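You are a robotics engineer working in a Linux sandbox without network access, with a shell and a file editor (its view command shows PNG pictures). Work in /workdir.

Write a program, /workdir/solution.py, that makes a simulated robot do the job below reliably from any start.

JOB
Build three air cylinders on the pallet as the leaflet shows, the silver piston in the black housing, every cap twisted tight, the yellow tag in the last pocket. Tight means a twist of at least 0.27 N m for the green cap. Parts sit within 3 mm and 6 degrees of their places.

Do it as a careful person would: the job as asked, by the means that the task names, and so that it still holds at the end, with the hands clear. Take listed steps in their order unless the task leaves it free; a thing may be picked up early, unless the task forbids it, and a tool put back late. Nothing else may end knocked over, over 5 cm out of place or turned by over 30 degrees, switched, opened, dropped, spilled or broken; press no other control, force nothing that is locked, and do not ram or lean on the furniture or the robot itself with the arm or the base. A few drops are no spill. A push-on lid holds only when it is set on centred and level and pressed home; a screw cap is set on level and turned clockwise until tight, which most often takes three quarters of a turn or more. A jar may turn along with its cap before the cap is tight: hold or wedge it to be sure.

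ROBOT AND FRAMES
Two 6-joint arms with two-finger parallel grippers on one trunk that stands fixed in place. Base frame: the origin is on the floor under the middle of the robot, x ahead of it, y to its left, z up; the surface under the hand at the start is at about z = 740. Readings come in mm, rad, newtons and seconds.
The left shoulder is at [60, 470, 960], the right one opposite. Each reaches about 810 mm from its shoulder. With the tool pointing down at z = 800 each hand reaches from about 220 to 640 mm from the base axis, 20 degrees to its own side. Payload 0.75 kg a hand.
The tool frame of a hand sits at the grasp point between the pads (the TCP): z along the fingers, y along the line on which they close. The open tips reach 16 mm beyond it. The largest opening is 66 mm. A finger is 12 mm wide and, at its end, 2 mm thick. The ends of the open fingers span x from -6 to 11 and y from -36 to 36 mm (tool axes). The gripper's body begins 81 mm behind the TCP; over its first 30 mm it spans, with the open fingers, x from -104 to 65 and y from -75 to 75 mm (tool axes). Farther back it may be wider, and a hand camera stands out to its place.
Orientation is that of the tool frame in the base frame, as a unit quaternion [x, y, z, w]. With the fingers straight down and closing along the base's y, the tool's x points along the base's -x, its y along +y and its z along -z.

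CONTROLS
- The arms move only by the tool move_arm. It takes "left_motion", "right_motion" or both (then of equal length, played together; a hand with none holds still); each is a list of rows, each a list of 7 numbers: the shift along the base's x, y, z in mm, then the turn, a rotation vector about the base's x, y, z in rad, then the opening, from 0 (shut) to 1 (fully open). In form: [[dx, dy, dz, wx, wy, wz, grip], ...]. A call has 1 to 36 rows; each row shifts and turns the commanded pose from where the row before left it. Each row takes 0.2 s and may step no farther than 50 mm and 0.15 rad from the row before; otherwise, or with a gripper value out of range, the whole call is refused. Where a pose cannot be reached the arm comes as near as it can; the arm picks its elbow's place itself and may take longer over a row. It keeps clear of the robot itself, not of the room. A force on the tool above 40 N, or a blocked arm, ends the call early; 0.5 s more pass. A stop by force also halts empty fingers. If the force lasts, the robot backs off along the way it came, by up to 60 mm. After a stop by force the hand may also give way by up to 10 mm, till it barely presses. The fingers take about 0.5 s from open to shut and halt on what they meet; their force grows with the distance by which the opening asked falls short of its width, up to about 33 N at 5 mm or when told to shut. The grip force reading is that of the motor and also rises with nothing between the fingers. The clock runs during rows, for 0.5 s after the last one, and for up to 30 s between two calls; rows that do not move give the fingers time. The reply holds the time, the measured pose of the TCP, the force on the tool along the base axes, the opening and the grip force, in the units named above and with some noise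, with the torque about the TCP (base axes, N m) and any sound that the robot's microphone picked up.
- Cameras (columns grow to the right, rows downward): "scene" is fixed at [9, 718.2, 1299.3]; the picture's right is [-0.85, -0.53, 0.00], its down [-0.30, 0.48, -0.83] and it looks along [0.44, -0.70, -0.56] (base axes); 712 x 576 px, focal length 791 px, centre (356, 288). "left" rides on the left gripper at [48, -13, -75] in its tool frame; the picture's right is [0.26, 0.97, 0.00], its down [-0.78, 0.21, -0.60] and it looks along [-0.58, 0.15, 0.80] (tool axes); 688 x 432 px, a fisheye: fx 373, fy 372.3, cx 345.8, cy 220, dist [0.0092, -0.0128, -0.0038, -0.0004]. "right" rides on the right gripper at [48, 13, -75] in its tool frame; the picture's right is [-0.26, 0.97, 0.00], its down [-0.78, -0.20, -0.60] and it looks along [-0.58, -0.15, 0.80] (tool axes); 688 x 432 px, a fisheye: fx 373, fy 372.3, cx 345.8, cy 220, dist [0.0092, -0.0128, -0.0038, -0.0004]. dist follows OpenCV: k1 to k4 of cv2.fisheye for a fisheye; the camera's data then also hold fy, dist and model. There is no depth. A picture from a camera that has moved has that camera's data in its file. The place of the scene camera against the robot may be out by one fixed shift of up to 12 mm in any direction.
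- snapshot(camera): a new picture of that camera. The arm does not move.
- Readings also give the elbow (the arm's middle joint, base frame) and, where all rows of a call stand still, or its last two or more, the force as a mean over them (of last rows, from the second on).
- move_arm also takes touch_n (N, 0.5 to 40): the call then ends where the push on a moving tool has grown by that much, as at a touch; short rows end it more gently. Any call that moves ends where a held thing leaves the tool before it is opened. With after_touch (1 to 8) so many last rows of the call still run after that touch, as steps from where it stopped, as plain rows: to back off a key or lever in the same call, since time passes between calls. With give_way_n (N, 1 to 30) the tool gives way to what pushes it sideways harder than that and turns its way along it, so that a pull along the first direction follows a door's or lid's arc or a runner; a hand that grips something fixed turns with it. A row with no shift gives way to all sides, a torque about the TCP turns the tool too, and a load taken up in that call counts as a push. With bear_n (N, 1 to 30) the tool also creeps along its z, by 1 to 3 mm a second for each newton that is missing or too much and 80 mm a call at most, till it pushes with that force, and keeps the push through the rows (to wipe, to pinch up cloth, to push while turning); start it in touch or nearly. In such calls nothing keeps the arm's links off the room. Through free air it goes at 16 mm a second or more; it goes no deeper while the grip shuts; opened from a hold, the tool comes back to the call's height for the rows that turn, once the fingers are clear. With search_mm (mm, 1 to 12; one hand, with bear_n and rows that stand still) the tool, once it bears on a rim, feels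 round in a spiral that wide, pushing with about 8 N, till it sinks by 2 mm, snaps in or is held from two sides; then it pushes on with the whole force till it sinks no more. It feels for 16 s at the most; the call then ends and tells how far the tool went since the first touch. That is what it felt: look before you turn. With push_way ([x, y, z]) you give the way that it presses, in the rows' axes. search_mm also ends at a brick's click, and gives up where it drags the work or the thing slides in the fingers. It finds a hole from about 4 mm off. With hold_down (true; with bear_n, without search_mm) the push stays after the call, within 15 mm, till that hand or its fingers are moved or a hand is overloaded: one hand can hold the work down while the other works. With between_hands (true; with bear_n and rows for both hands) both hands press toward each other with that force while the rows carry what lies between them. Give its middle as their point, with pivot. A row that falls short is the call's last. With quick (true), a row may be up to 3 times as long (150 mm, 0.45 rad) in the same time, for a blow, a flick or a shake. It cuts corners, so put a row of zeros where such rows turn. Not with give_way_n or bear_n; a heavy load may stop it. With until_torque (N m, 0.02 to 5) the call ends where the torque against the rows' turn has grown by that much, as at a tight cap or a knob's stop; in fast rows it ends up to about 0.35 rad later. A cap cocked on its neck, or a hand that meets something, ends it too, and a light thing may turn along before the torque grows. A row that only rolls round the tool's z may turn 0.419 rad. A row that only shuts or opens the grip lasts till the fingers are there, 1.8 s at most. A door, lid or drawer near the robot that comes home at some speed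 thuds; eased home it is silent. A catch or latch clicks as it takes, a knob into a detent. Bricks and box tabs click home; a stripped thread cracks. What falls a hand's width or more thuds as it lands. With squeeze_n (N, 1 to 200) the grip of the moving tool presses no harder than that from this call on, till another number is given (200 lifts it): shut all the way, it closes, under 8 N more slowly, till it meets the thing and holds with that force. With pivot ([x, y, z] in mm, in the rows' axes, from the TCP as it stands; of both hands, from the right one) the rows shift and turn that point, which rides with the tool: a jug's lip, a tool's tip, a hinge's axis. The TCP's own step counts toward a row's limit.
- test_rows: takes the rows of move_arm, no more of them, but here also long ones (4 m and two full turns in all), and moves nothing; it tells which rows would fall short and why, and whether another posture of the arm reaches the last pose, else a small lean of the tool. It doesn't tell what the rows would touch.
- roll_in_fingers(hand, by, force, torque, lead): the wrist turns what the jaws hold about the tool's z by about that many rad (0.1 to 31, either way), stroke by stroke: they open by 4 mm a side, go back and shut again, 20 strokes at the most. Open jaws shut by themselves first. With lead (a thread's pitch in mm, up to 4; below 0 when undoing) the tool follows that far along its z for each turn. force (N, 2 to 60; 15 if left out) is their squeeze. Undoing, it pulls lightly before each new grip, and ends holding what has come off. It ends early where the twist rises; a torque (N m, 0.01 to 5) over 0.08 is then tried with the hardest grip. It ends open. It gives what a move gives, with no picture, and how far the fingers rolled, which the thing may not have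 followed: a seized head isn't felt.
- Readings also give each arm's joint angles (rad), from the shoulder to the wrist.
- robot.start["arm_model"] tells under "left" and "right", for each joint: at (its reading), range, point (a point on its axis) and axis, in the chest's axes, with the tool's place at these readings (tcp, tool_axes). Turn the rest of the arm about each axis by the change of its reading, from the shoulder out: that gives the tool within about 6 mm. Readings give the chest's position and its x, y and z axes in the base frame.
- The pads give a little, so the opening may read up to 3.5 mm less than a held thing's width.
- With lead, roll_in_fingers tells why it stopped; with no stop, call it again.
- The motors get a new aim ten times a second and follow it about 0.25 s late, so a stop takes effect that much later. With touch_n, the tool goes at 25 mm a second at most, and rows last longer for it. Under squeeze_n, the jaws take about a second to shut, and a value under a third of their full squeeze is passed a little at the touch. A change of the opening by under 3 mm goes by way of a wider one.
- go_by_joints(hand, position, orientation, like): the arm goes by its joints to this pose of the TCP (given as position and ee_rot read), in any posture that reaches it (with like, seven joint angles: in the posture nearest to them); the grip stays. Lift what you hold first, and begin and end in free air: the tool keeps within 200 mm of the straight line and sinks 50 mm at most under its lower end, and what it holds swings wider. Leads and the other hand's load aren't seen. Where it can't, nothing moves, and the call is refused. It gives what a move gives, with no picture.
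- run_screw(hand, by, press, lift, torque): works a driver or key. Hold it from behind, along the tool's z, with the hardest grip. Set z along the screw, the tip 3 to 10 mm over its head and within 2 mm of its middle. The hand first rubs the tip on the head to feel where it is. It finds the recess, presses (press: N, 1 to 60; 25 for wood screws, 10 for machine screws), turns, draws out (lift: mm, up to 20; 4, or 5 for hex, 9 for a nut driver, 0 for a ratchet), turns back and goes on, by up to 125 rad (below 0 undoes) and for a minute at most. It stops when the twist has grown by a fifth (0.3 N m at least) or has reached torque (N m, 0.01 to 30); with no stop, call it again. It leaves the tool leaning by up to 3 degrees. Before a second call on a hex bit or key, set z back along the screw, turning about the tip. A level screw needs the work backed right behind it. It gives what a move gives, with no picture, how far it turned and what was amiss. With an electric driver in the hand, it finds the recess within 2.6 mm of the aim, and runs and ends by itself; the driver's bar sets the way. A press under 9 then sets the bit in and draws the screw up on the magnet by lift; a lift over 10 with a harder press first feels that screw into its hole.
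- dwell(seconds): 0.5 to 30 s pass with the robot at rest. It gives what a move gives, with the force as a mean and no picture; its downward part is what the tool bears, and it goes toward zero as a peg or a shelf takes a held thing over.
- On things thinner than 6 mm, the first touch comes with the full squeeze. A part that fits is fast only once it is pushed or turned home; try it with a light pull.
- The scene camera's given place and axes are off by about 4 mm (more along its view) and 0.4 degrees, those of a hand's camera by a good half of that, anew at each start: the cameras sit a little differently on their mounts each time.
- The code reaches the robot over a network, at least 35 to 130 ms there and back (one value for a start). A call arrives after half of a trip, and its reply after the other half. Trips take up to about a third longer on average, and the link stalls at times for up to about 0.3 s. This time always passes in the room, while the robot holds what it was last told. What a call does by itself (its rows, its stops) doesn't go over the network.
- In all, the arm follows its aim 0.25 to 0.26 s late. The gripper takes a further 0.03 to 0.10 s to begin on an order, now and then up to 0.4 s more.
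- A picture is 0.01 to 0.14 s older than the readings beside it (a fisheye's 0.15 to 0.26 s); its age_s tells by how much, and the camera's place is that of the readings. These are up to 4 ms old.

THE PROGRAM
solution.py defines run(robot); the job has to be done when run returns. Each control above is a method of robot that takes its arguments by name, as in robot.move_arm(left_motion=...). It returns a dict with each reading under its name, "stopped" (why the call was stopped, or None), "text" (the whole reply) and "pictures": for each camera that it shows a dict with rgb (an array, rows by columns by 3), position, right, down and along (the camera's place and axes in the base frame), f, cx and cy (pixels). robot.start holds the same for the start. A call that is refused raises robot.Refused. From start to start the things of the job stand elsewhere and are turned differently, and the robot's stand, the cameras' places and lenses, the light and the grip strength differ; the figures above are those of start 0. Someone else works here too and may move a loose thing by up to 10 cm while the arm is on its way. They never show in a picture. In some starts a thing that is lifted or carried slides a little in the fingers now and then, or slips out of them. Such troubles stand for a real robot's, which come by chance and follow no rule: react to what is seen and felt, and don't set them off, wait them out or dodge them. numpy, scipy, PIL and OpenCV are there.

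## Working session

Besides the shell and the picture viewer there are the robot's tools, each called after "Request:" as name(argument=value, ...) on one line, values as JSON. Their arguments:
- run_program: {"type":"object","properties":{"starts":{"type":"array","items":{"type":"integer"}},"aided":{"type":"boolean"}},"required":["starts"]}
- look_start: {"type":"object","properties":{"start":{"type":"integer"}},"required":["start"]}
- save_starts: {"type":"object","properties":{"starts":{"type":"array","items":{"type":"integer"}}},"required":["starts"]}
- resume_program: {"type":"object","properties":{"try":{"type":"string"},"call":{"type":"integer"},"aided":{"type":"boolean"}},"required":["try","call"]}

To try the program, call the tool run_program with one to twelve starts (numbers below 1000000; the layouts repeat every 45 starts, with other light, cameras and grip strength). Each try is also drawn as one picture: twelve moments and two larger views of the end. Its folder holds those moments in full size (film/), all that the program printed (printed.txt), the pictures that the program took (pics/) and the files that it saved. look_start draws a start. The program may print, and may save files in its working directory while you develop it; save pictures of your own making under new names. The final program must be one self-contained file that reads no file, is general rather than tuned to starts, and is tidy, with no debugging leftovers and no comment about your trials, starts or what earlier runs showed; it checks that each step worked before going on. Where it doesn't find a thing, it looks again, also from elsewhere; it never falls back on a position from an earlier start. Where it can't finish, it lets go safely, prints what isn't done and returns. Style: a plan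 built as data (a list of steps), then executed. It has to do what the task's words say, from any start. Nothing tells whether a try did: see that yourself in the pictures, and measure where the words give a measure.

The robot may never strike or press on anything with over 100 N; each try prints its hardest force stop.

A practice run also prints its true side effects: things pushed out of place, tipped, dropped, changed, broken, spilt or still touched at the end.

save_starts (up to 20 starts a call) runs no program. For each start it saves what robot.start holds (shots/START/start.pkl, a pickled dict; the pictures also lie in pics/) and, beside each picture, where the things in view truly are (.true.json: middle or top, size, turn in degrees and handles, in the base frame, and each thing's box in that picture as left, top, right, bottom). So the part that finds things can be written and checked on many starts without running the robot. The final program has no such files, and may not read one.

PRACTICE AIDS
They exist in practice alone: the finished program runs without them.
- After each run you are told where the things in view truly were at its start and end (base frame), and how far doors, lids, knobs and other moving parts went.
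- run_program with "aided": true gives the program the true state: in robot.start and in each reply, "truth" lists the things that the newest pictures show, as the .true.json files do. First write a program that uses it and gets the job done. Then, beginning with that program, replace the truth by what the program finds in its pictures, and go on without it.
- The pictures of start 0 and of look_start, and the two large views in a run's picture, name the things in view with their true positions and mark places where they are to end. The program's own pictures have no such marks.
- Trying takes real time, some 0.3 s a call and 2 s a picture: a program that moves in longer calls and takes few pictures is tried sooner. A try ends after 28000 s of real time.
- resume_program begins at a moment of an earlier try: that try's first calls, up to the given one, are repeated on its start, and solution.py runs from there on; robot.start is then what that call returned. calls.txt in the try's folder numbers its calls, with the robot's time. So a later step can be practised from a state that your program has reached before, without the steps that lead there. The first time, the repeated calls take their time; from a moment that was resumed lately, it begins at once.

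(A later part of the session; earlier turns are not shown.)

```bash
cd /workdir && sed -n '/^N 71/,$p' runs/025_start11/log.txt | grep -v ' go ' | cut -c1-190
```

```text
N 71
===== -66 53 [ 0.81  0.69  1.81  2.31  0.37 -2.56]
STROKE 28 15 0.35 3
75 pressed left tip [418.11  17.52 781.03] hl [-65.09  51.  ] w 29.9 0.1 F [-0.9 -0.1 29.9] M [-0.36  0.04 -0.18] None
     0 hl [-65.28  50.94] roll 0.22 tau6 -0.34 F [-1.19 -2.21 30.2 ] M [-0.25 -0.04  0.24] shift [-0.43 -0.14 -0.36] dq [  4.  45.  25. -17. -26. -21.] 
    -3 hl [-67.81  50.65] roll 0.35 tau6 -0.41 F [-6.84 -3.25 30.3 ] M [-0.32 -0.03  0.25] shift [-2.65 -1.25 -0.3 ] dq [ -0.  53.  14. -40. -14. -10.] 
    -6 hl [-71.61  50.69] roll 0.93 tau6 -0.38 F [-8.27 -6.01 32.1 ] M [-0.31 -0.06  0.21] shift [-2.46 -2.84 -0.51] dq [ -1.  53.  12. -35. -15. -14.] 
    -9 hl [-74.72  50.47] roll 1.47 tau6 -0.42 F [-7.34 -6.19 32.2 ] M [-0.32 -0.11  0.28] shift [-2.1  -3.39 -0.54] dq [ -5.  54.  11. -38.  -4. -17.] 
   -12 hl [-78.39  50.59] roll 1.69 tau6 -0.44 F [-7.69 -6.91 31.5 ] M [-0.37 -0.11  0.25] shift [-2.83 -4.45 -0.83] dq [ -3.  55.   7. -38. -10. -13.] 
   -15 hl [-81.7   50.45] roll 2.12 tau6 -0.45 F [-6.49 -6.64 32.3 ] M [-0.35 -0.1   0.27] shift [-2.29 -4.95 -0.85] dq [ -5.  56.   6. -37.  -5. -18.] 
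===== -66 45 [ 0.83  0.68  1.73  1.66  0.23 -1.9 ]
STROKE 28 15 0.35 3
85 pressed left tip [418.53  17.82 780.57] hl [-64.22  43.52] w 29.5 0.0 F [-0.3 -0.9 27. ] M [-0.23  0.06  0.02] None
     0 hl [-64.19  43.46] roll 0.23 tau6 -0.33 F [-3.63 -1.19 29.  ] M [-0.21 -0.19  0.26] shift [-0.03 -0.03 -0.92] dq [  5.  42.  26.  -9.  -3. -31.] 
    -3 hl [-66.42  43.15] roll 0.31 tau6 -0.40 F [-4.74 -3.34 27.7 ] M [-0.14 -0.23  0.42] shift [-0.83 -0.58 -0.95] dq [ -1.  45.  22.  -3.  13. -49.] 
    -6 hl [-69.49  42.93] roll -0.02 tau6 -0.21 F [-6.16 -3.34 28.6 ] M [ 0.1  -0.17  0.38] shift [-1.41 -1.02 -1.08] dq [  0.  46.  23.  13.   7. -47.] 
    -9 hl [-72.15  43.12] roll -0.06 tau6 -0.13 F [-9.   -4.91 31.5 ] M [ 0.26 -0.11  0.42] shift [-2.2  -1.16 -1.06] dq [ -0.  49.  14. -25.  12.   4.] 
   -12 hl [-75.46  42.98] roll 0.03 tau6 -0.34 F [-7.16 -6.31 30.7 ] M [ 0.02 -0.17  0.49] shift [-2.86 -1.39 -1.27] dq [  1.  50.  13. -23.   9. -24.] 
   -15 hl [-78.41  42.91] roll 0.15 tau6 -0.37 F [-8.32 -6.49 31.1 ] M [-0.02 -0.15  0.49] shift [-2.66 -1.47 -1.38] dq [ -0.  50.  12. -26.  13. -26.] 
===== -66 35 [ 0.85  0.69  1.59  0.58  0.32 -0.81]
STROKE 28 15 0.35 3
95 pressed left tip [418.27  15.07 779.89] hl [-65.02  34.11] w 29.7 0.1 F [ 0.6  1.3 25.5] M [-0.34 -0.08  0.21] None
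     0 hl [-65.33  33.88] roll 0.37 tau6 -0.23 F [ 2.97  1.53 26.3 ] M [-0.41  0.08  0.01] shift [-0.2  -0.21 -0.31] dq [  6.  42.  29.  -8.  16. -37.] 
    -3 hl [-67.95  33.81] roll 0.44 tau6 -0.20 F [-3.66 -1.69 28.1 ] M [-0.16 -0.23  0.13] shift [-0.51 -0.82 -0.21] dq [  3.  44.  25.  -1.  18. -46.] 
    -6 hl [-70.15  33.93] roll 0.25 tau6 -0.14 F [-3.82 -2.81 28.5 ] M [ 0.   -0.23  0.17] shift [-0.49 -1.18 -0.31] dq [  1.  46.  20.  -9.  26. -40.] 
    -9 hl [-72.94  33.84] roll 0.02 tau6 -0.28 F [-6.22 -3.5  28.5 ] M [ 0.02 -0.21  0.35] shift [-0.23 -1.34 -0.21] dq [  1.  45.  22. -14.  21. -32.] 
   -12 hl [-75.94  33.58] roll 0.03 tau6 -0.13 F [-4.91 -4.29 28.9 ] M [ 0.14 -0.15  0.25] shift [-0.5  -1.7  -0.22] dq [  0.  46.  22. -10.  17. -37.] 
   -15 hl [-78.74  33.5 ] roll 0.04 tau6 -0.04 F [-6.03 -4.59 30.2 ] M [ 0.24 -0.1   0.2 ] shift [-0.46 -1.91 -0.22] dq [ -1.  46.  20. -12.  18. -34.] 
===== -66 20 [ 0.88  0.78  1.31  0.14  0.72 -0.37]
STROKE 28 15 0.35 3
105 pressed left tip [417.38  11.23 778.58] hl [-65.64  19.74] w 29.7 0.2 F [-1.1  0.5 26.1] M [0.01 0.18 0.08] None
     0 hl [-65.87  19.52] roll 0.24 tau6 -0.36 F [-5.61 -0.6  25.  ] M [-0.27 -0.31  0.29] shift [ 0.06 -0.07 -0.29] dq [  4.  41.  27.  -7.  11. -33.] 
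    -3 hl [-69.03  19.82] roll 0.76 tau6 -0.15 F [-0.22  0.83 25.5 ] M [-0.21 -0.02  0.09] shift [ 0.8  -0.32 -0.3 ] dq [  1.  44.  21.  -2.  23. -35.] 
    -6 hl [-72.03  19.94] roll 0.71 tau6 -0.20 F [-4.14 -1.84 25.5 ] M [-0.13 -0.18  0.16] shift [ 0.57 -1.12 -0.61] dq [  1.  46.  14.  -9.  28. -29.] 
    -9 hl [-75.34  19.44] roll 0.79 tau6 -0.13 F [-4.34 -1.69 25.3 ] M [-0.09 -0.17  0.11] shift [ 1.28 -1.02 -0.18] dq [ -1.  40.  29.  -5.  12. -35.] 
   -12 hl [-78.4   19.64] roll 1.23 tau6 -0.15 F [-4.04 -3.49 26.1 ] M [-0.06 -0.19  0.13] shift [ 1.65 -1.53 -0.19] dq [ -4.  45.  19.  -3.  24. -34.] 
   -15 hl [-81.63  19.62] roll 1.08 tau6 -0.20 F [-3.62 -2.84 25.5 ] M [-0.11 -0.17  0.17] shift [ 1.01 -2.25 -0.19] dq [ -3.  47.  14. -12.  23. -23.] 
===== -36 53 [ 1.02  0.7   1.8  -2.21  0.39  2.49]
STROKE 28 15 0.35 3
115 pressed left tip [408.94  15.55 779.94] hl [-68.13  29.08] w 29.6 0.0 F [-0.4 -0.1 17. ] M [ 0.05  0.25 -0.1 ] None
     0 hl [-71.79  28.86] roll 3.75 tau6 -0.32 F [-4.84 -2.04 16.9 ] M [-0.25 -0.23  0.21] shift [-10.48  -8.13 -14.49] dq [  9.  19.  53. -20. -74.  28.] 
    -3 hl [-78.59  28.78] roll 6.11 tau6 -0.08 F [-0.3  -1.57 15.  ] M [-0.   -0.22  0.07] shift [ -7.49  -9.56 -13.73] dq [  2.  18.  56.  14. -70.   7.] 
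    -6 hl [-83.64  28.8 ] roll 6.93 tau6 -0.07 F [ 0.14 -1.62 14.6 ] M [ 0.04 -0.18  0.08] shift [ -5.46 -10.35 -13.7 ] dq [  1.  15.  60.  21. -73.  -2.] 
    -9 hl [-87.88  28.82] roll 7.95 tau6 -0.09 F [ 0.05 -2.1  13.6 ] M [ 0.07 -0.18  0.11] shift [ -4.24 -11.43 -13.26] dq [ -4.  18.  54.  36. -63. -22.] 
   -12 hl [-91.58  28.72] roll 8.24 tau6 -0.04 F [-0.94 -1.54 15.9 ] M [ 0.1  -0.08  0.09] shift [ -2.54 -11.98 -13.05] dq [ -7.  17.  57.  46. -65. -31.] 
   -15 hl [-94.39  28.59] roll 8.04 tau6 -0.06 F [-0.49 -2.35 15.2 ] M [ 0.06 -0.12  0.08] shift [ -1.72 -12.55 -13.06] dq [-10.  16.  59.  56. -66. -47.] 
===== -36 20 [ 0.94  0.78  1.31 -0.16  0.72  0.42]
STROKE 28 15 0.35 3
125 pressed left tip [411.27  11.93 778.67] hl [-71.94  20.74] w 29.8 0.1 F [-3.5  2.2 22.9] M [-0.13 -0.11  0.13] None
     0 hl [-77.05  20.62] roll 1.64 tau6 -0.27 F [-1.05 -1.51 23.  ] M [-0.34  0.    0.16] shift [-0.81 -1.54 -1.88] dq [ 10.  37.  30. -47.  -2.  62.] 
    -3 hl [-85.37  20.33] roll 4.02 tau6 -0.22 F [-0.28 -2.49 23.2 ] M [-0.16 -0.15  0.17] shift [ 0.95 -2.16 -1.33] dq [  4.  37.  30. -36.  -1.  52.] 
    -6 hl [-93.5   19.77] roll 6.07 tau6 -0.10 F [-1.9  -4.25 22.7 ] M [ 0.02 -0.09  0.1 ] shift [ 2.37 -3.12 -0.75] dq [ -2.  40.  28. -29.  -0.  50.] 
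    -9 hl [-101.58   19.18] roll 7.31 tau6 -0.10 F [-0.92 -5.21 25.  ] M [-0.03 -0.03  0.09] shift [ 4.91 -3.08 -0.48] dq [ -5.  34.  40. -33. -16.  55.] 
   -12 hl [-109.6    18.36] roll 9.02 tau6 -0.08 F [-0.36 -4.5  24.6 ] M [-0.02 -0.01  0.08] shift [ 7.34 -2.59  0.03] dq [-10.  34.  43. -26. -19.  47.] 
   -15 hl [-117.49   17.72] roll 10.69 tau6 -0.12 F [ 0.75 -4.59 26.1 ] M [-0.04  0.05  0.12] shift [ 9.71 -1.47  0.45] dq [-14.  36.  40. -29. -15.  53.] 
===== -90 53 [ 0.68  0.78  1.62  1.5   0.67 -2.13]
STROKE 28 15 0.35 3
135 pressed left tip [417.68  14.52 781.89] hl [-94.36  51.46] w 29.5 0.0 F [ 0.2  0.  30.4] M [-0.02  0.14  0.08] None
     0 hl [-94.52  51.31] roll 4.06 tau6 -0.42 F [ 1.84  1.69 29.9 ] M [-0.29 -0.06  0.31] shift [-0.74 -0.5  -0.98] dq [  5.  42.  26. -45. -20. -25.] 
    -3 hl [-97.36  50.92] roll 3.96 tau6 -0.41 F [-3.78 -9.26 33.  ] M [-0.31 -0.22  0.26] shift [-1.62 -4.1  -0.74] dq [  1.  53.   8. -52. -10. -21.] 
    -6 hl [-100.83   50.39] roll 3.69 tau6 -0.42 F [-3.88 -9.2  32.5 ] M [-0.33 -0.2   0.26] shift [-1.2  -4.97 -1.02] dq [ -1.  52.  15. -32. -14. -42.] 
    -9 hl [-103.12   50.46] roll 2.90 tau6 -0.47 F [-2.64 -9.13 32.3 ] M [-0.34 -0.25  0.32] shift [-0.55 -5.04 -1.52] dq [ -2.  51.  14. -41. -12. -35.] 
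   -12 hl [-105.8    50.66] roll 2.22 tau6 -0.42 F [ -2.75 -10.24  33.9 ] M [-0.31 -0.25  0.28] shift [-0.02 -5.23 -1.81] dq [ -2.  48.  16. -48. -17. -30.] 
   -15 hl [-108.41   50.64] roll 1.92 tau6 -0.42 F [ -2.78 -10.74  32.2 ] M [-0.29 -0.28  0.3 ] shift [ 0.3  -5.53 -1.91] dq [ -3.  50.  12. -56. -13. -25.] 
```

```bash
cd /workdir && ls && wc -l src/*.py && cat src/a_geometry.py src/b_view.py
```

```text
__pycache__
build.sh
dev.py
exp.py
exp10.py
exp14.py
exp16.py
exp17.py
exp24.py
lay.py
lib.py
mont.py
old
pair.py
pair2.py
pair3.py
pair4.py
pics
replay.py
runs
shapefit.py
shots
show.py
solution.py
src
src_old1
start0
stiff.py
tickets
truth.py
v
  110 src/a_geometry.py
  212 src/b_view.py
  218 src/c_arm.py
   96 src/d_pallet.py
   31 src/e_parts.py
   50 src/f_room.py
  717 total
"""Builds three air cylinders and sets the data tag on the pallet, in the leaflet's order.

Lengths are in mm and angles in rad. A pose is a 4 x 4 matrix in the base frame.
"""
import functools
import itertools
from dataclasses import dataclass, field

import cv2
import numpy as np
from scipy.spatial import ConvexHull
from scipy.spatial.transform import Rotation

# ---------------------------------------------------------------------------- geometry

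DEG = np.pi / 180
UP = np.array([0.0, 0.0, 1.0])


def turn(vector):
    return Rotation.from_rotvec(np.array(vector, float)).as_matrix()


def turn_of(matrix):
    return Rotation.from_matrix(matrix).as_rotvec()


def rot_y(angle):
    c, s = np.cos(angle), np.sin(angle)
    return np.array([[c, 0, s], [0, 1, 0], [-s, 0, c]])


def rot_z(angle):
    c, s = np.cos(angle), np.sin(angle)
    return np.array([[c, -s, 0], [s, c, 0], [0, 0, 1]])


def pose(position, axes=np.eye(3)):
    result = np.eye(4)
    result[:3, :3], result[:3, 3] = axes, position
    return result


def inverse(frame):
    return pose(-frame[:3, :3].T @ frame[:3, 3], frame[:3, :3].T)


def carry(frame, points):
    return np.asarray(points, float) @ frame[:3, :3].T + frame[:3, 3]


def nudged(frame, twist):
    """The frame shifted by twist[:3] and turned about its own origin by twist[3:]."""
    return pose(frame[:3, 3] + twist[:3], turn(twist[3:]) @ frame[:3, :3])


def shifted(frame, shift):
    return pose(frame[:3, 3] + shift, frame[:3, :3])


def spun(frame, centre, angle):
    """The frame turned about the vertical through centre."""
    return pose(centre + rot_z(angle) @ (frame[:3, 3] - centre), rot_z(angle) @ frame[:3, :3])


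def twist_between(start, end):
    return np.r_[end[:3, 3] - start[:3, 3], turn_of(end[:3, :3] @ start[:3, :3].T)]


def stretch(start, end, step, swing=0.14):
    """Poses along the straight line from start to end, at most step mm and swing rad apart."""
    twist = twist_between(start, end)
    count = int(max(1, np.ceil(norm(twist[:3]) / step), np.ceil(norm(twist[3:]) / swing)))
    return [nudged(start, twist * k / count) for k in range(1, count + 1)]


def norm(vectors):
    return np.linalg.norm(vectors, axis=-1)


def unit(vectors):
    return vectors / np.maximum(norm(vectors), 1e-9)[..., None]


def wrap(angle, period=2 * np.pi):
    return (angle + period / 2) % period - period / 2


def tilt_of(frame):
    return np.arccos(np.clip(frame[2, 2], -1, 1))


def yaw_of(frame):
    return np.arctan2(frame[1, 0], frame[0, 0])


def tool_axes(heading, lean):
    """Fingers down and closing level, their tips leaning forward along the heading."""
    return rot_z(heading) @ rot_y(-lean) @ np.diag([-1.0, 1.0, -1.0])


def heading_and_lean(tool):
    heading = np.arctan2(-tool[0, 1], tool[1, 1])
    return heading, np.arctan2(tool[:3, 2] @ rot_z(heading)[:, 0], -tool[2, 2])


class Setback(Exception):
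    """A step did not work out and may be tried again."""


# ---------------------------------------------------------------------------- pictures

class View:
    """A picture with the pose of its camera, and the pixels that the fingers leave free."""

    def __init__(self, picture):
        self.rgb = np.asarray(picture["rgb"])
        axes = np.array([picture["right"], picture["down"], picture["along"]], float).T
        self.camera = pose(picture["position"], Rotation.from_matrix(axes).as_matrix())
        self.focal = np.array([picture["f"], picture.get("fy", picture["f"])])
        self.centre = np.array([picture["cx"], picture["cy"]])
        self.dist = picture.get("dist")
        self.free = np.ones(self.rgb.shape[:2], bool)
        smooth = cv2.GaussianBlur(self.rgb.astype(np.float32), (0, 0), 0.7)
        self.colour = smooth / np.percentile(smooth.mean(2), 75)

    @property
    def eye(self):
        return self.camera[:3, 3]

    def bend(self, angle):
        return 1 + angle ** 2 * np.polyval(self.dist[::-1], angle ** 2)

    def project(self, points):
        local = (np.asarray(points, float) - self.eye) @ self.camera[:3, :3]
        if self.dist is None:
            return local[..., :2] / local[..., 2:] * self.focal + self.centre
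        radius = norm(local[..., :2]) + 1e-9
        angle = np.minimum(np.arctan2(radius, local[..., 2]), 1.3)
        return local[..., :2] * (angle * self.bend(angle) / radius)[..., None] * self.focal + self.centre

    def rays(self, pixels):
        flat = (np.asarray(pixels, float) - self.centre) / self.focal
        depth = np.ones(flat.shape[:-1])
        if self.dist is not None:
            angle = radius = norm(flat) + 1e-9
            for _ in range(6):
                angle = radius / self.bend(angle)
            depth = radius / np.tan(angle)
        return unit(np.concatenate([flat, depth[..., None]], -1)) @ self.camera[:3, :3].T

    def on_level(self, pixels, height):
        rays = self.rays(pixels)
        return self.eye + rays * ((height - self.eye[2]) / np.minimum(rays[..., 2], -1e-3))[..., None]

    def shows(self, pixels, border=4):
        rows, columns = self.free.shape
        u, v = np.clip(pixels[..., 0], 0, columns - 1), np.clip(pixels[..., 1], 0, rows - 1)
        inside = (u >= border) & (u < columns - border) & (v >= border) & (v < rows - border)
        return inside & self.free[v.astype(int), u.astype(int)]

    def hide(self, corners, margin=0):
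        """Marks the pixels behind the convex body with these corners as hidden."""
        share = np.linspace(0, 1, 7)[:, None, None, None]
        points = (corners[:, None] * share + corners[None] * (1 - share)).reshape(-1, 3)
        hull = cv2.convexHull(np.round(self.project(points)).astype(np.int32))
        hidden = np.zeros(self.free.shape, np.uint8)
        cv2.fillConvexPoly(hidden, hull, 1)
        cv2.polylines(hidden, [hull], True, 1, 2 * margin + 1)
        self.free = self.free & (hidden == 0)

    def pixels_per_mm(self, point):
        return self.focal[0] / norm(point - self.eye)


def sample(image, pixels):
    """The image's values at these pixels, interpolated."""
    flat = pixels.reshape(-1, 2).astype(np.float32)
    grid = np.pad(flat, ((0, -len(flat) % 1000), (0, 0))).reshape(-1, 1000, 2)
    values = cv2.remap(image, grid, None, cv2.INTER_LINEAR, borderMode=cv2.BORDER_REPLICATE)
    return values.reshape(-1, *image.shape[2:])[:len(flat)].reshape(pixels.shape[:-1] + image.shape[2:])


# An outline is an array of edge points. Each has its place, its direction along the edge, a direction
# across the edge and the change of colour that way, which is zero where it may be any.

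ANY, LIGHT = np.zeros(3), unit(np.ones(3))
RED, GREEN = unit(np.array([1, -0.5, -0.5])), unit(np.array([-0.5, 1, -0.5]))
YELLOW, BRONZE = unit(np.array([0.5, 0.5, -1])), unit(np.array([1, 0, -1.0]))


def circle(radius, height, change, centre=(0, 0), count=48):
    """A level circle, with this change of colour from its inside to its outside."""
    angle = np.linspace(0, 2 * np.pi, count, endpoint=False)
    outward = np.stack([np.cos(angle), np.sin(angle), 0 * angle], 1)
    return np.stack([radius * outward + [*centre, height], np.cross(UP, outward), outward,
                     np.tile(change, (count, 1))], 1)


def line(start, end, across, change, count):
    start, end = np.array(start, float), np.array(end, float)
    places = start + np.linspace(0.1, 0.9, count)[:, None] * (end - start)
    return np.stack([places, *(np.tile(row, (count, 1)) for row in (unit(end - start), across, change))], 1)


def drum(eye, radius, low, high, change, count=48):
    """The silhouette of an upright cylinder as it is seen from the eye."""
    pieces = []
    for height, way in ((low, -1), (high, 1)):
        rim = circle(radius, height, change, count=count)
        wall_shows = rim[:, 2] @ eye > radius
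        rim[:, 2, 2] = way
        pieces.append(rim[wall_shows != (way * (eye[2] - height) > 0)])
    if norm(eye[:2]) > 1.5 * radius:
        for side in (1, -1):
            outward = rot_z(np.arctan2(eye[1], eye[0]) + side * np.arccos(radius / norm(eye[:2])))[:, 0]
            pieces.append(line(radius * outward + low * UP, radius * outward + high * UP, outward, change,
                               int(1 + (high - low) * count / radius / 12)))
    return np.concatenate(pieces)


def crosses(eye, outline, radius, low, high):
    """Which of the outline's lines of sight run through this upright cylinder, before or behind their point."""
    rays = outline[:, 0] - eye
    ends = np.sort((np.array([low, high]) - eye[2]) / (rays[:, 2:] + 1e-9), 1)
    nearest = np.clip(-(rays[:, :2] @ eye[:2]) / (norm(rays[:, :2]) ** 2 + 1e-9), ends[:, 0], ends[:, 1])
    return norm(eye[:2] + nearest[:, None] * rays[:, :2]) < radius


def projected_outline(view, outline, frame):
    """Places, pixels, pixel normals and changes of colour of the outline's points that the view shows."""
    places = carry(frame, outline[:, 0])
    pixels = view.project(places)
    along = view.project(places + 0.1 * outline[:, 1] @ frame[:3, :3].T) - pixels
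    across = view.project(places + 0.1 * outline[:, 2] @ frame[:3, :3].T) - pixels
    normals = unit(along[:, ::-1] * [1, -1])
    normals *= np.sign(np.sum(normals * across, 1))[:, None]
    shown = view.shows(pixels)
    return places[shown], pixels[shown], normals[shown], outline[shown, 3]


def edge_strength(slope, changes):
    return np.where(changes.any(-1), np.sum(slope * changes, -1), norm(slope))


def nearest_edges(view, pixels, normals, changes, reach):
    """Offset along each normal, and contrast, of the best edge within reach pixels."""
    steps = np.arange(-np.ceil(reach) - 1, np.ceil(reach) + 1.1, 0.5)
    lanes = pixels[:, None] + normals[:, None] * steps[:, None]
    aside = normals[:, None, ::-1] * [1, -1]
    profile = sum(sample(view.colour, lanes + k * aside) for k in (-1, 0, 1)) / 3
    slope = edge_strength(profile[:, 2:] - profile[:, :-2], changes[:, None])
    before, at, after, steps = slope[:, :-2], slope[:, 1:-1], slope[:, 2:], steps[2:-2]
    peaks = np.where((at >= before) & (at >= after), at, 0) / (norm(profile[:, 2:-2]) + 0.2)
    peaks *= view.shows(lanes[:, 2:-2], 1)
    best = np.argmax(np.sqrt(np.maximum(peaks, 0)) * (1 - 0.4 * (steps / reach) ** 2), 1)
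    before, at, after, contrast = (a[np.arange(len(best)), best] for a in (before, at, after, peaks))
    return steps[best] + 0.25 * (before - after) / np.minimum(before - 2 * at + after, -1e-6), contrast


@dataclass
class Fit:
    frame: np.ndarray
    covariance: np.ndarray
    matched: int = 0
    shown: int = 0

    @property
    def share(self):
        return self.matched / max(self.shown, 1)


def spread(*deviations):
    return np.diag(np.square(deviations, dtype=float))


def fit_outline(views, outline_at, expected, covariance, reaches, start=None, faint=0.015, noise=0.8):
    """The pose near the expected one at which the outline lies on the edges of the views.

    outline_at gives the outline as it is seen from a point of the thing's own frame.
    """
    fit = Fit(expected if start is None else start, covariance)
    prior = np.linalg.inv(covariance)
    for reach in reaches:
        slopes, misses, shown = [np.zeros((0, 6))], [np.zeros(0)], 0
        for view in views:
            outline = outline_at(carry(inverse(fit.frame), view.eye))
            places, pixels, normals, changes = projected_outline(view, outline, fit.frame)
            if len(places):
                offset, strength = nearest_edges(view, pixels, normals, changes, reach)
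                slope = np.stack([np.sum((view.project(places + 0.01 * axis) - pixels) * normals, 1)
                                  for axis in np.eye(3)], 1) / 0.01
                slopes.append(np.c_[slope, np.cross(places - fit.frame[:3, 3], slope)][strength > faint])
                misses.append(offset[strength > faint])
                shown += len(places)
        slopes, misses = np.concatenate(slopes), np.concatenate(misses)
        step, so_far = np.zeros(6), twist_between(expected, fit.frame)
        for width in np.array([3, 2, 1.4, 1, 1]) * max(0.5, reach / 6):
            weights = 1 / (1 + ((misses - slopes @ step) / width) ** 2) ** 2 / (noise * max(1, reach / 3)) ** 2
            information = (slopes.T * weights) @ slopes + prior
            step = np.linalg.solve(information, (slopes.T * weights) @ misses - prior @ so_far)
        matched = int(np.sum(abs(misses - slopes @ step) < 0.8))
        fit = Fit(nudged(fit.frame, step), np.linalg.inv(information), matched, shown)
    return fit


def slide_outline(view, outline_at, expected, reach, enough=0.06):
    """The level shift of the pose, up to reach mm, at which the outline meets most edges."""
    places, _, normals, changes = projected_outline(view, outline_at(carry(inverse(expected), view.eye)), expected)
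    if not len(places):
        return expected
    scale = view.pixels_per_mm(expected[:3, 3])
    step = max(1.2 / scale, reach / 16)
    ticks = np.arange(-reach, reach + step / 2, step)
    shifts = np.array([(x, y, 0) for x in ticks for y in ticks])
    pixels = view.project(places + shifts[:, None])
    image = cv2.GaussianBlur(view.colour, (0, 0), 0.6 * step * scale)
    inside, outside = sample(image, pixels - 0.7 * normals), sample(image, pixels + 0.7 * normals)
    contrast = edge_strength(outside - inside, changes) / (norm(inside + outside) / 2 + 0.2)
    return shifted(expected, shifts[np.argmax(np.sum(np.tanh(contrast / enough) * view.shows(pixels), 1))])
```

```bash
cd /workdir && cat src/c_arm.py
```

```text
# ---------------------------------------------------------------------------- the arms

UPPER_ARM, FOREARM, HAND, ELBOW_OFFSET = 305.85, 300.0, 199.8, 0.196
JOINT_LOW = np.array([-3.0, -1.75, 0.42, -2.9, 0.2, -2.95])
JOINT_HIGH = np.array([3.0, 1.21, 3.0, 2.9, 2.15, 2.95])
SHOULDER, WRIST = 1, [3, 4]
# How far each joint trails its command and sags under it, in all postures and for each mm of reach.
PLAY, PLAY_PER_MM = np.array([1.0, 1.7, 6.3, 3.7, 4.5, 2.0]) / 1000, np.array([0, 2.5e-5, 0, 0, 0, 0])
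SAG, SAG_PER_MM = np.array([0, 0, 0.010, 0, 0, 0]), np.array([0, 4e-5, 0, 0, 0, 0])
# A dying shake that frees the wrist's joints and leaves them near their command.
SHAKE = np.outer([-30, 20, -14, 9, -5, 0], [0, 0, 0, 0.65, 1, 0]) / 1000
MAX_OPENING = 66.0
TIP = np.array([3.0, 0.0, 16.0])

# One finger, from its pad outward: the corners of its body and the lines of its silhouette.
FINGER_BODY = np.array([[8.6, 0, 16.6], [8.6, 2.3, 16.6], [-1.4, -0.3, 16.6], [-1.4, 2.3, 16.6],
                        [17, 0, -25], [16, 18, -20], [-16, 0, -25], [-16, 18, -20]])
FINGER_ROOT = np.array([[15, 0, -24], [16, 18, -22], [-16, 0, -22], [-16, 18, -22], [22, 3, -38], [23, 30, -36],
                        [-24, 0, -58], [-24, 30, -58], [25, 0, -58], [25, 30, -58]])
FINGER_LINES = [([5.22, -0.24, 16.55], [-1.18, -0.26, 16.55], [0, -1, 1], LIGHT, 8),
                ([-1.18, -0.26, 16.55], [-15.9, 3.78, -24.45], [-0.3, -1, 0], LIGHT, 20),
                ([8.44, 2.22, 16.55], [15.83, 17.14, -19.45], [1, 0.5, 1], LIGHT, 20)]


def on_both_fingers(points, opening):
    return [(np.asarray(points) + [0, opening / 2, 0]) * [1, side, 1] for side in (1, -1)]


def finger_outline(opening):
    outline = np.concatenate([line(*edge) for edge in FINGER_LINES])
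    outline[:, 0, 1] += opening / 2
    mirrored = outline.copy()
    mirrored[:, :3, 1] *= -1
    return np.concatenate([outline, mirrored])


class Arm:
    """One arm: its kinematics, its readings and moves that allow for the friction in its joints."""

    def __init__(self, robot, name):
        self.robot, self.name = robot, name
        self.side = 1 if name == "left" else -1
        self.shoulder = np.add(robot.start["chest position"], robot.start["arm_model"][name]["point"][1])
        self.errors = np.zeros(12)
        self.take_reading(robot.start)
        self.mount = inverse(self.read) @ View(robot.start["pictures"][name]).camera
        self.command = self.aim(self.backward(self.read))
        self.grip = min(1.0, self.opening / MAX_OPENING)

    def take_reading(self, reply):
        self.read = pose(reply[self.name + "_position"], Rotation.from_quat(reply[self.name + "_ee_rot"]).as_matrix())
        self.joints = np.delete(reply[self.name + "_joint angles"], 2)
        self.opening = reply[self.name + "_grip_width"]
        self.force = np.array(reply[self.name + "_force"])
        self.moment = np.array(reply[self.name + "_moment"])

    def forward(self, joints):
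        base = rot_z(-self.side * joints[0])
        forearm = base @ rot_y(joints[1] + joints[2])
        wrist = self.shoulder + UPPER_ARM * base @ rot_y(joints[1] + ELBOW_OFFSET)[:, 2] + FOREARM * forearm[:, 2]
        axes = forearm @ rot_z(-self.side * joints[3]) @ rot_y(joints[4]) @ rot_z(-self.side * joints[5])
        return pose(wrist + HAND * axes[:, 2], axes)

    def backward(self, tool):
        """The joints, elbow up, that bring the tool nearest to this pose."""
        wrist = tool[:3, 3] - HAND * tool[:3, 2] - self.shoulder
        bend = np.arccos(np.clip((wrist @ wrist - UPPER_ARM ** 2 - FOREARM ** 2) / (2 * UPPER_ARM * FOREARM), -1, 1))
        swing = np.arctan2(wrist[1], wrist[0])
        raised = np.arctan2(norm(wrist[:2]), wrist[2]) - np.arctan2(FOREARM * np.sin(bend),
                                                                    UPPER_ARM + FOREARM * np.cos(bend))
        rest = (rot_z(swing) @ rot_y(raised + bend)).T @ tool[:3, :3]
        return np.array([-self.side * swing, raised - ELBOW_OFFSET, bend + ELBOW_OFFSET,
                         -self.side * np.arctan2(rest[1, 2], rest[0, 2]), np.arccos(np.clip(rest[2, 2], -1, 1)),
                         -self.side * np.arctan2(rest[2, 1], -rest[2, 0])])

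    def correction(self, joints, errors=None):
        """What turns a read pose into the true one, given the errors of the joints and of the shoulder's seat."""
        errors = self.errors if errors is None else errors
        seat = nudged(pose(self.shoulder), errors[6:]) @ pose(-self.shoulder)
        return seat @ self.forward(joints + errors[:6]) @ inverse(self.forward(joints))

    @property
    def tool(self):
        return self.correction(self.joints) @ self.read

    def as_read(self, tool):
        read = tool
        for _ in range(3):
            read = inverse(self.correction(self.backward(read))) @ tool
        return read

    def reaches(self, tool):
        joints = self.backward(inverse(self.correction(self.backward(tool))) @ tool)
        return bool(np.all(joints > JOINT_LOW) and np.all(joints < JOINT_HIGH))

    def bearing(self, point):
        return np.arctan2(point[1] - self.shoulder[1], point[0] - self.shoulder[0])

    def aim(self, joints, way=0.0):
        """The command that brings the arm to these joints, each coming this way (-1 to 1)."""
        reach = norm((self.forward(joints)[:3, 3] - self.shoulder)[:2])
        return self.forward(joints + (PLAY + PLAY_PER_MM * reach) * way - SAG - SAG_PER_MM * reach)

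    def send(self, commands, rest=0, **options):
        """Moves the commanded pose through these poses. Returns why it stopped, if it did."""
        rows = []
        for command in commands:
            for passed in stretch(self.command, command, 48.0):
                rows.append([*map(float, twist_between(self.command, passed)), self.grip])
                self.command = passed
        rows += [[0.0] * 6 + [self.grip]] * rest
        for first in range(0, len(rows), 36):
            reply = self.robot.move_arm(**{self.name + "_motion": rows[first:first + 36]}, **options)
            for arm in (self, self.other):
                arm.take_reading(reply)
                if reply["stopped"]:
                    arm.command = arm.aim(arm.backward(arm.read))
            if reply["stopped"]:
                return reply["stopped"]
        return None

    def course(self, path):
        """Commands that lead the joints along the path, first taking up their play wherever they turn round."""
        commands, joints, way = [], self.backward(self.read), None
        for wanted in path:
            before, way = way, np.clip((wanted - joints) / (0.004 if way is None else 0.002), -1, 1)
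            if before is None or abs(way - before)[SHOULDER] > 1:
                commands.append(self.aim(joints, way))
            commands.append(self.aim(wanted, way))
            joints = wanted
        return commands

    def drive(self, commands, joints, rest=0, trust=0.6):
        """Sends commands that should end at these joints, and learns from where they really end."""
        stopped = self.send(commands, rest)
        if stopped:
            raise Setback(f"the {self.name} arm was stopped: {stopped}")
        self.command = nudged(self.command, trust * twist_between(self.forward(joints), self.read))

    def joints_along(self, tools, step):
        corners = [self.read] + [self.as_read(tool) for tool in tools]
        return [self.backward(passed) for start, end in zip(corners, corners[1:])
                for passed in stretch(start, end, step)]

    def move(self, *tools, step=40.0, rest=0, trust=0.6):
        """Goes along straight lines by these true poses, and eases into the last."""
        path = self.joints_along(tools, step)
        before = path[-2] if len(path) > 1 else self.backward(self.read)
        if abs(path[-1] - before).max() > 0.03:
            path.insert(-1, 0.3 * before + 0.7 * path[-1])
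        self.drive(self.course(path), path[-1], rest, trust)

    def place_of(self, joints, point):
        return carry(self.correction(joints) @ self.forward(joints), point)

    def solve(self, point, target, free):
        """The joints that bring this point of the tool to the target when only the free ones move."""
        joints = self.backward(self.read)
        for _ in range(3):
            place = self.place_of(joints, point)
            slopes = np.stack([self.place_of(joints + 1e-4 * axis, point) - place for axis in np.eye(6)[free]], 1)
            joints[free] += 1e-4 * np.linalg.lstsq(slopes, target - place, rcond=None)[0]
        return joints

    def hover(self, tool, height):
        """The pose from which the shoulder alone brings the tool down by about this height."""
        joints = self.backward(tool)
        joints[SHOULDER] -= height / norm((tool[:3, 3] - self.shoulder)[:2])
        return self.forward(joints)

    def line_up(self, point, target, tolerance, tries=7):
        """Sets the wrist so that the shoulder alone will bring this point of the tool down on the target."""
        for _ in range(tries):
            joints = self.backward(self.read)
            change = (self.solve(point, target, [SHOULDER, *WRIST]) - joints) * (SHAKE[0] != 0)
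            astray = abs(change) * HAND > tolerance
            if not astray.any():
                return True
            joints += change * astray
            self.drive([self.aim(joints + shake * astray) for shake in SHAKE], joints, trust=0.5)
        return False

    def sink(self, point, height, step=4.0):
        """The joints along which the shoulder alone brings this point of the tool to that height."""
        start, end = self.backward(self.read), self.backward(self.read)
        place = self.place_of(start, point)
        for _ in range(3):
            end[SHOULDER] += (self.place_of(end, point)[2] - height) / norm((place - self.shoulder)[:2])
        return list(np.linspace(start, end, int(np.ceil(abs(place[2] - height) / step)) + 1)[1:])

    def set_opening(self, opening, **options):
        self.grip = float(np.clip(opening / MAX_OPENING, 0, 1))
        return self.send([], rest=1, **options)

    def look(self):
        """A picture by the hand's camera, placed by the calibrated arm, with the fingers hidden."""
        view = View(self.robot.snapshot(camera=self.name)["pictures"][self.name])
        view.camera = self.tool @ self.mount
        return view

    def hide_fingers(self, view, margin=4):
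        for body in on_both_fingers(FINGER_BODY, self.opening) + on_both_fingers(FINGER_ROOT, self.opening):
            view.hide(carry(self.tool, body), margin)

    def find_fingers(self, views):
        """Works out how the camera truly sits on the hand from the open fingers in its pictures."""
        view = views[-1]
        kept = view.camera, view.colour, view.free
        view.camera, view.free = self.mount, np.ones_like(view.free)
        view.colour = np.max([other.colour for other in views], axis=0)
        fit = fit_outline([view], lambda eye: finger_outline(self.opening), np.eye(4),
                          spread(3, 3, 3, 0.003, 0.003, 0.003), (30, 20, 12, 7, 4, 3), faint=0.12)
        view.camera, view.colour, view.free = kept
        if fit.share > 0.6:
            self.mount = inverse(fit.frame) @ self.mount
        return fit.share > 0.6
```

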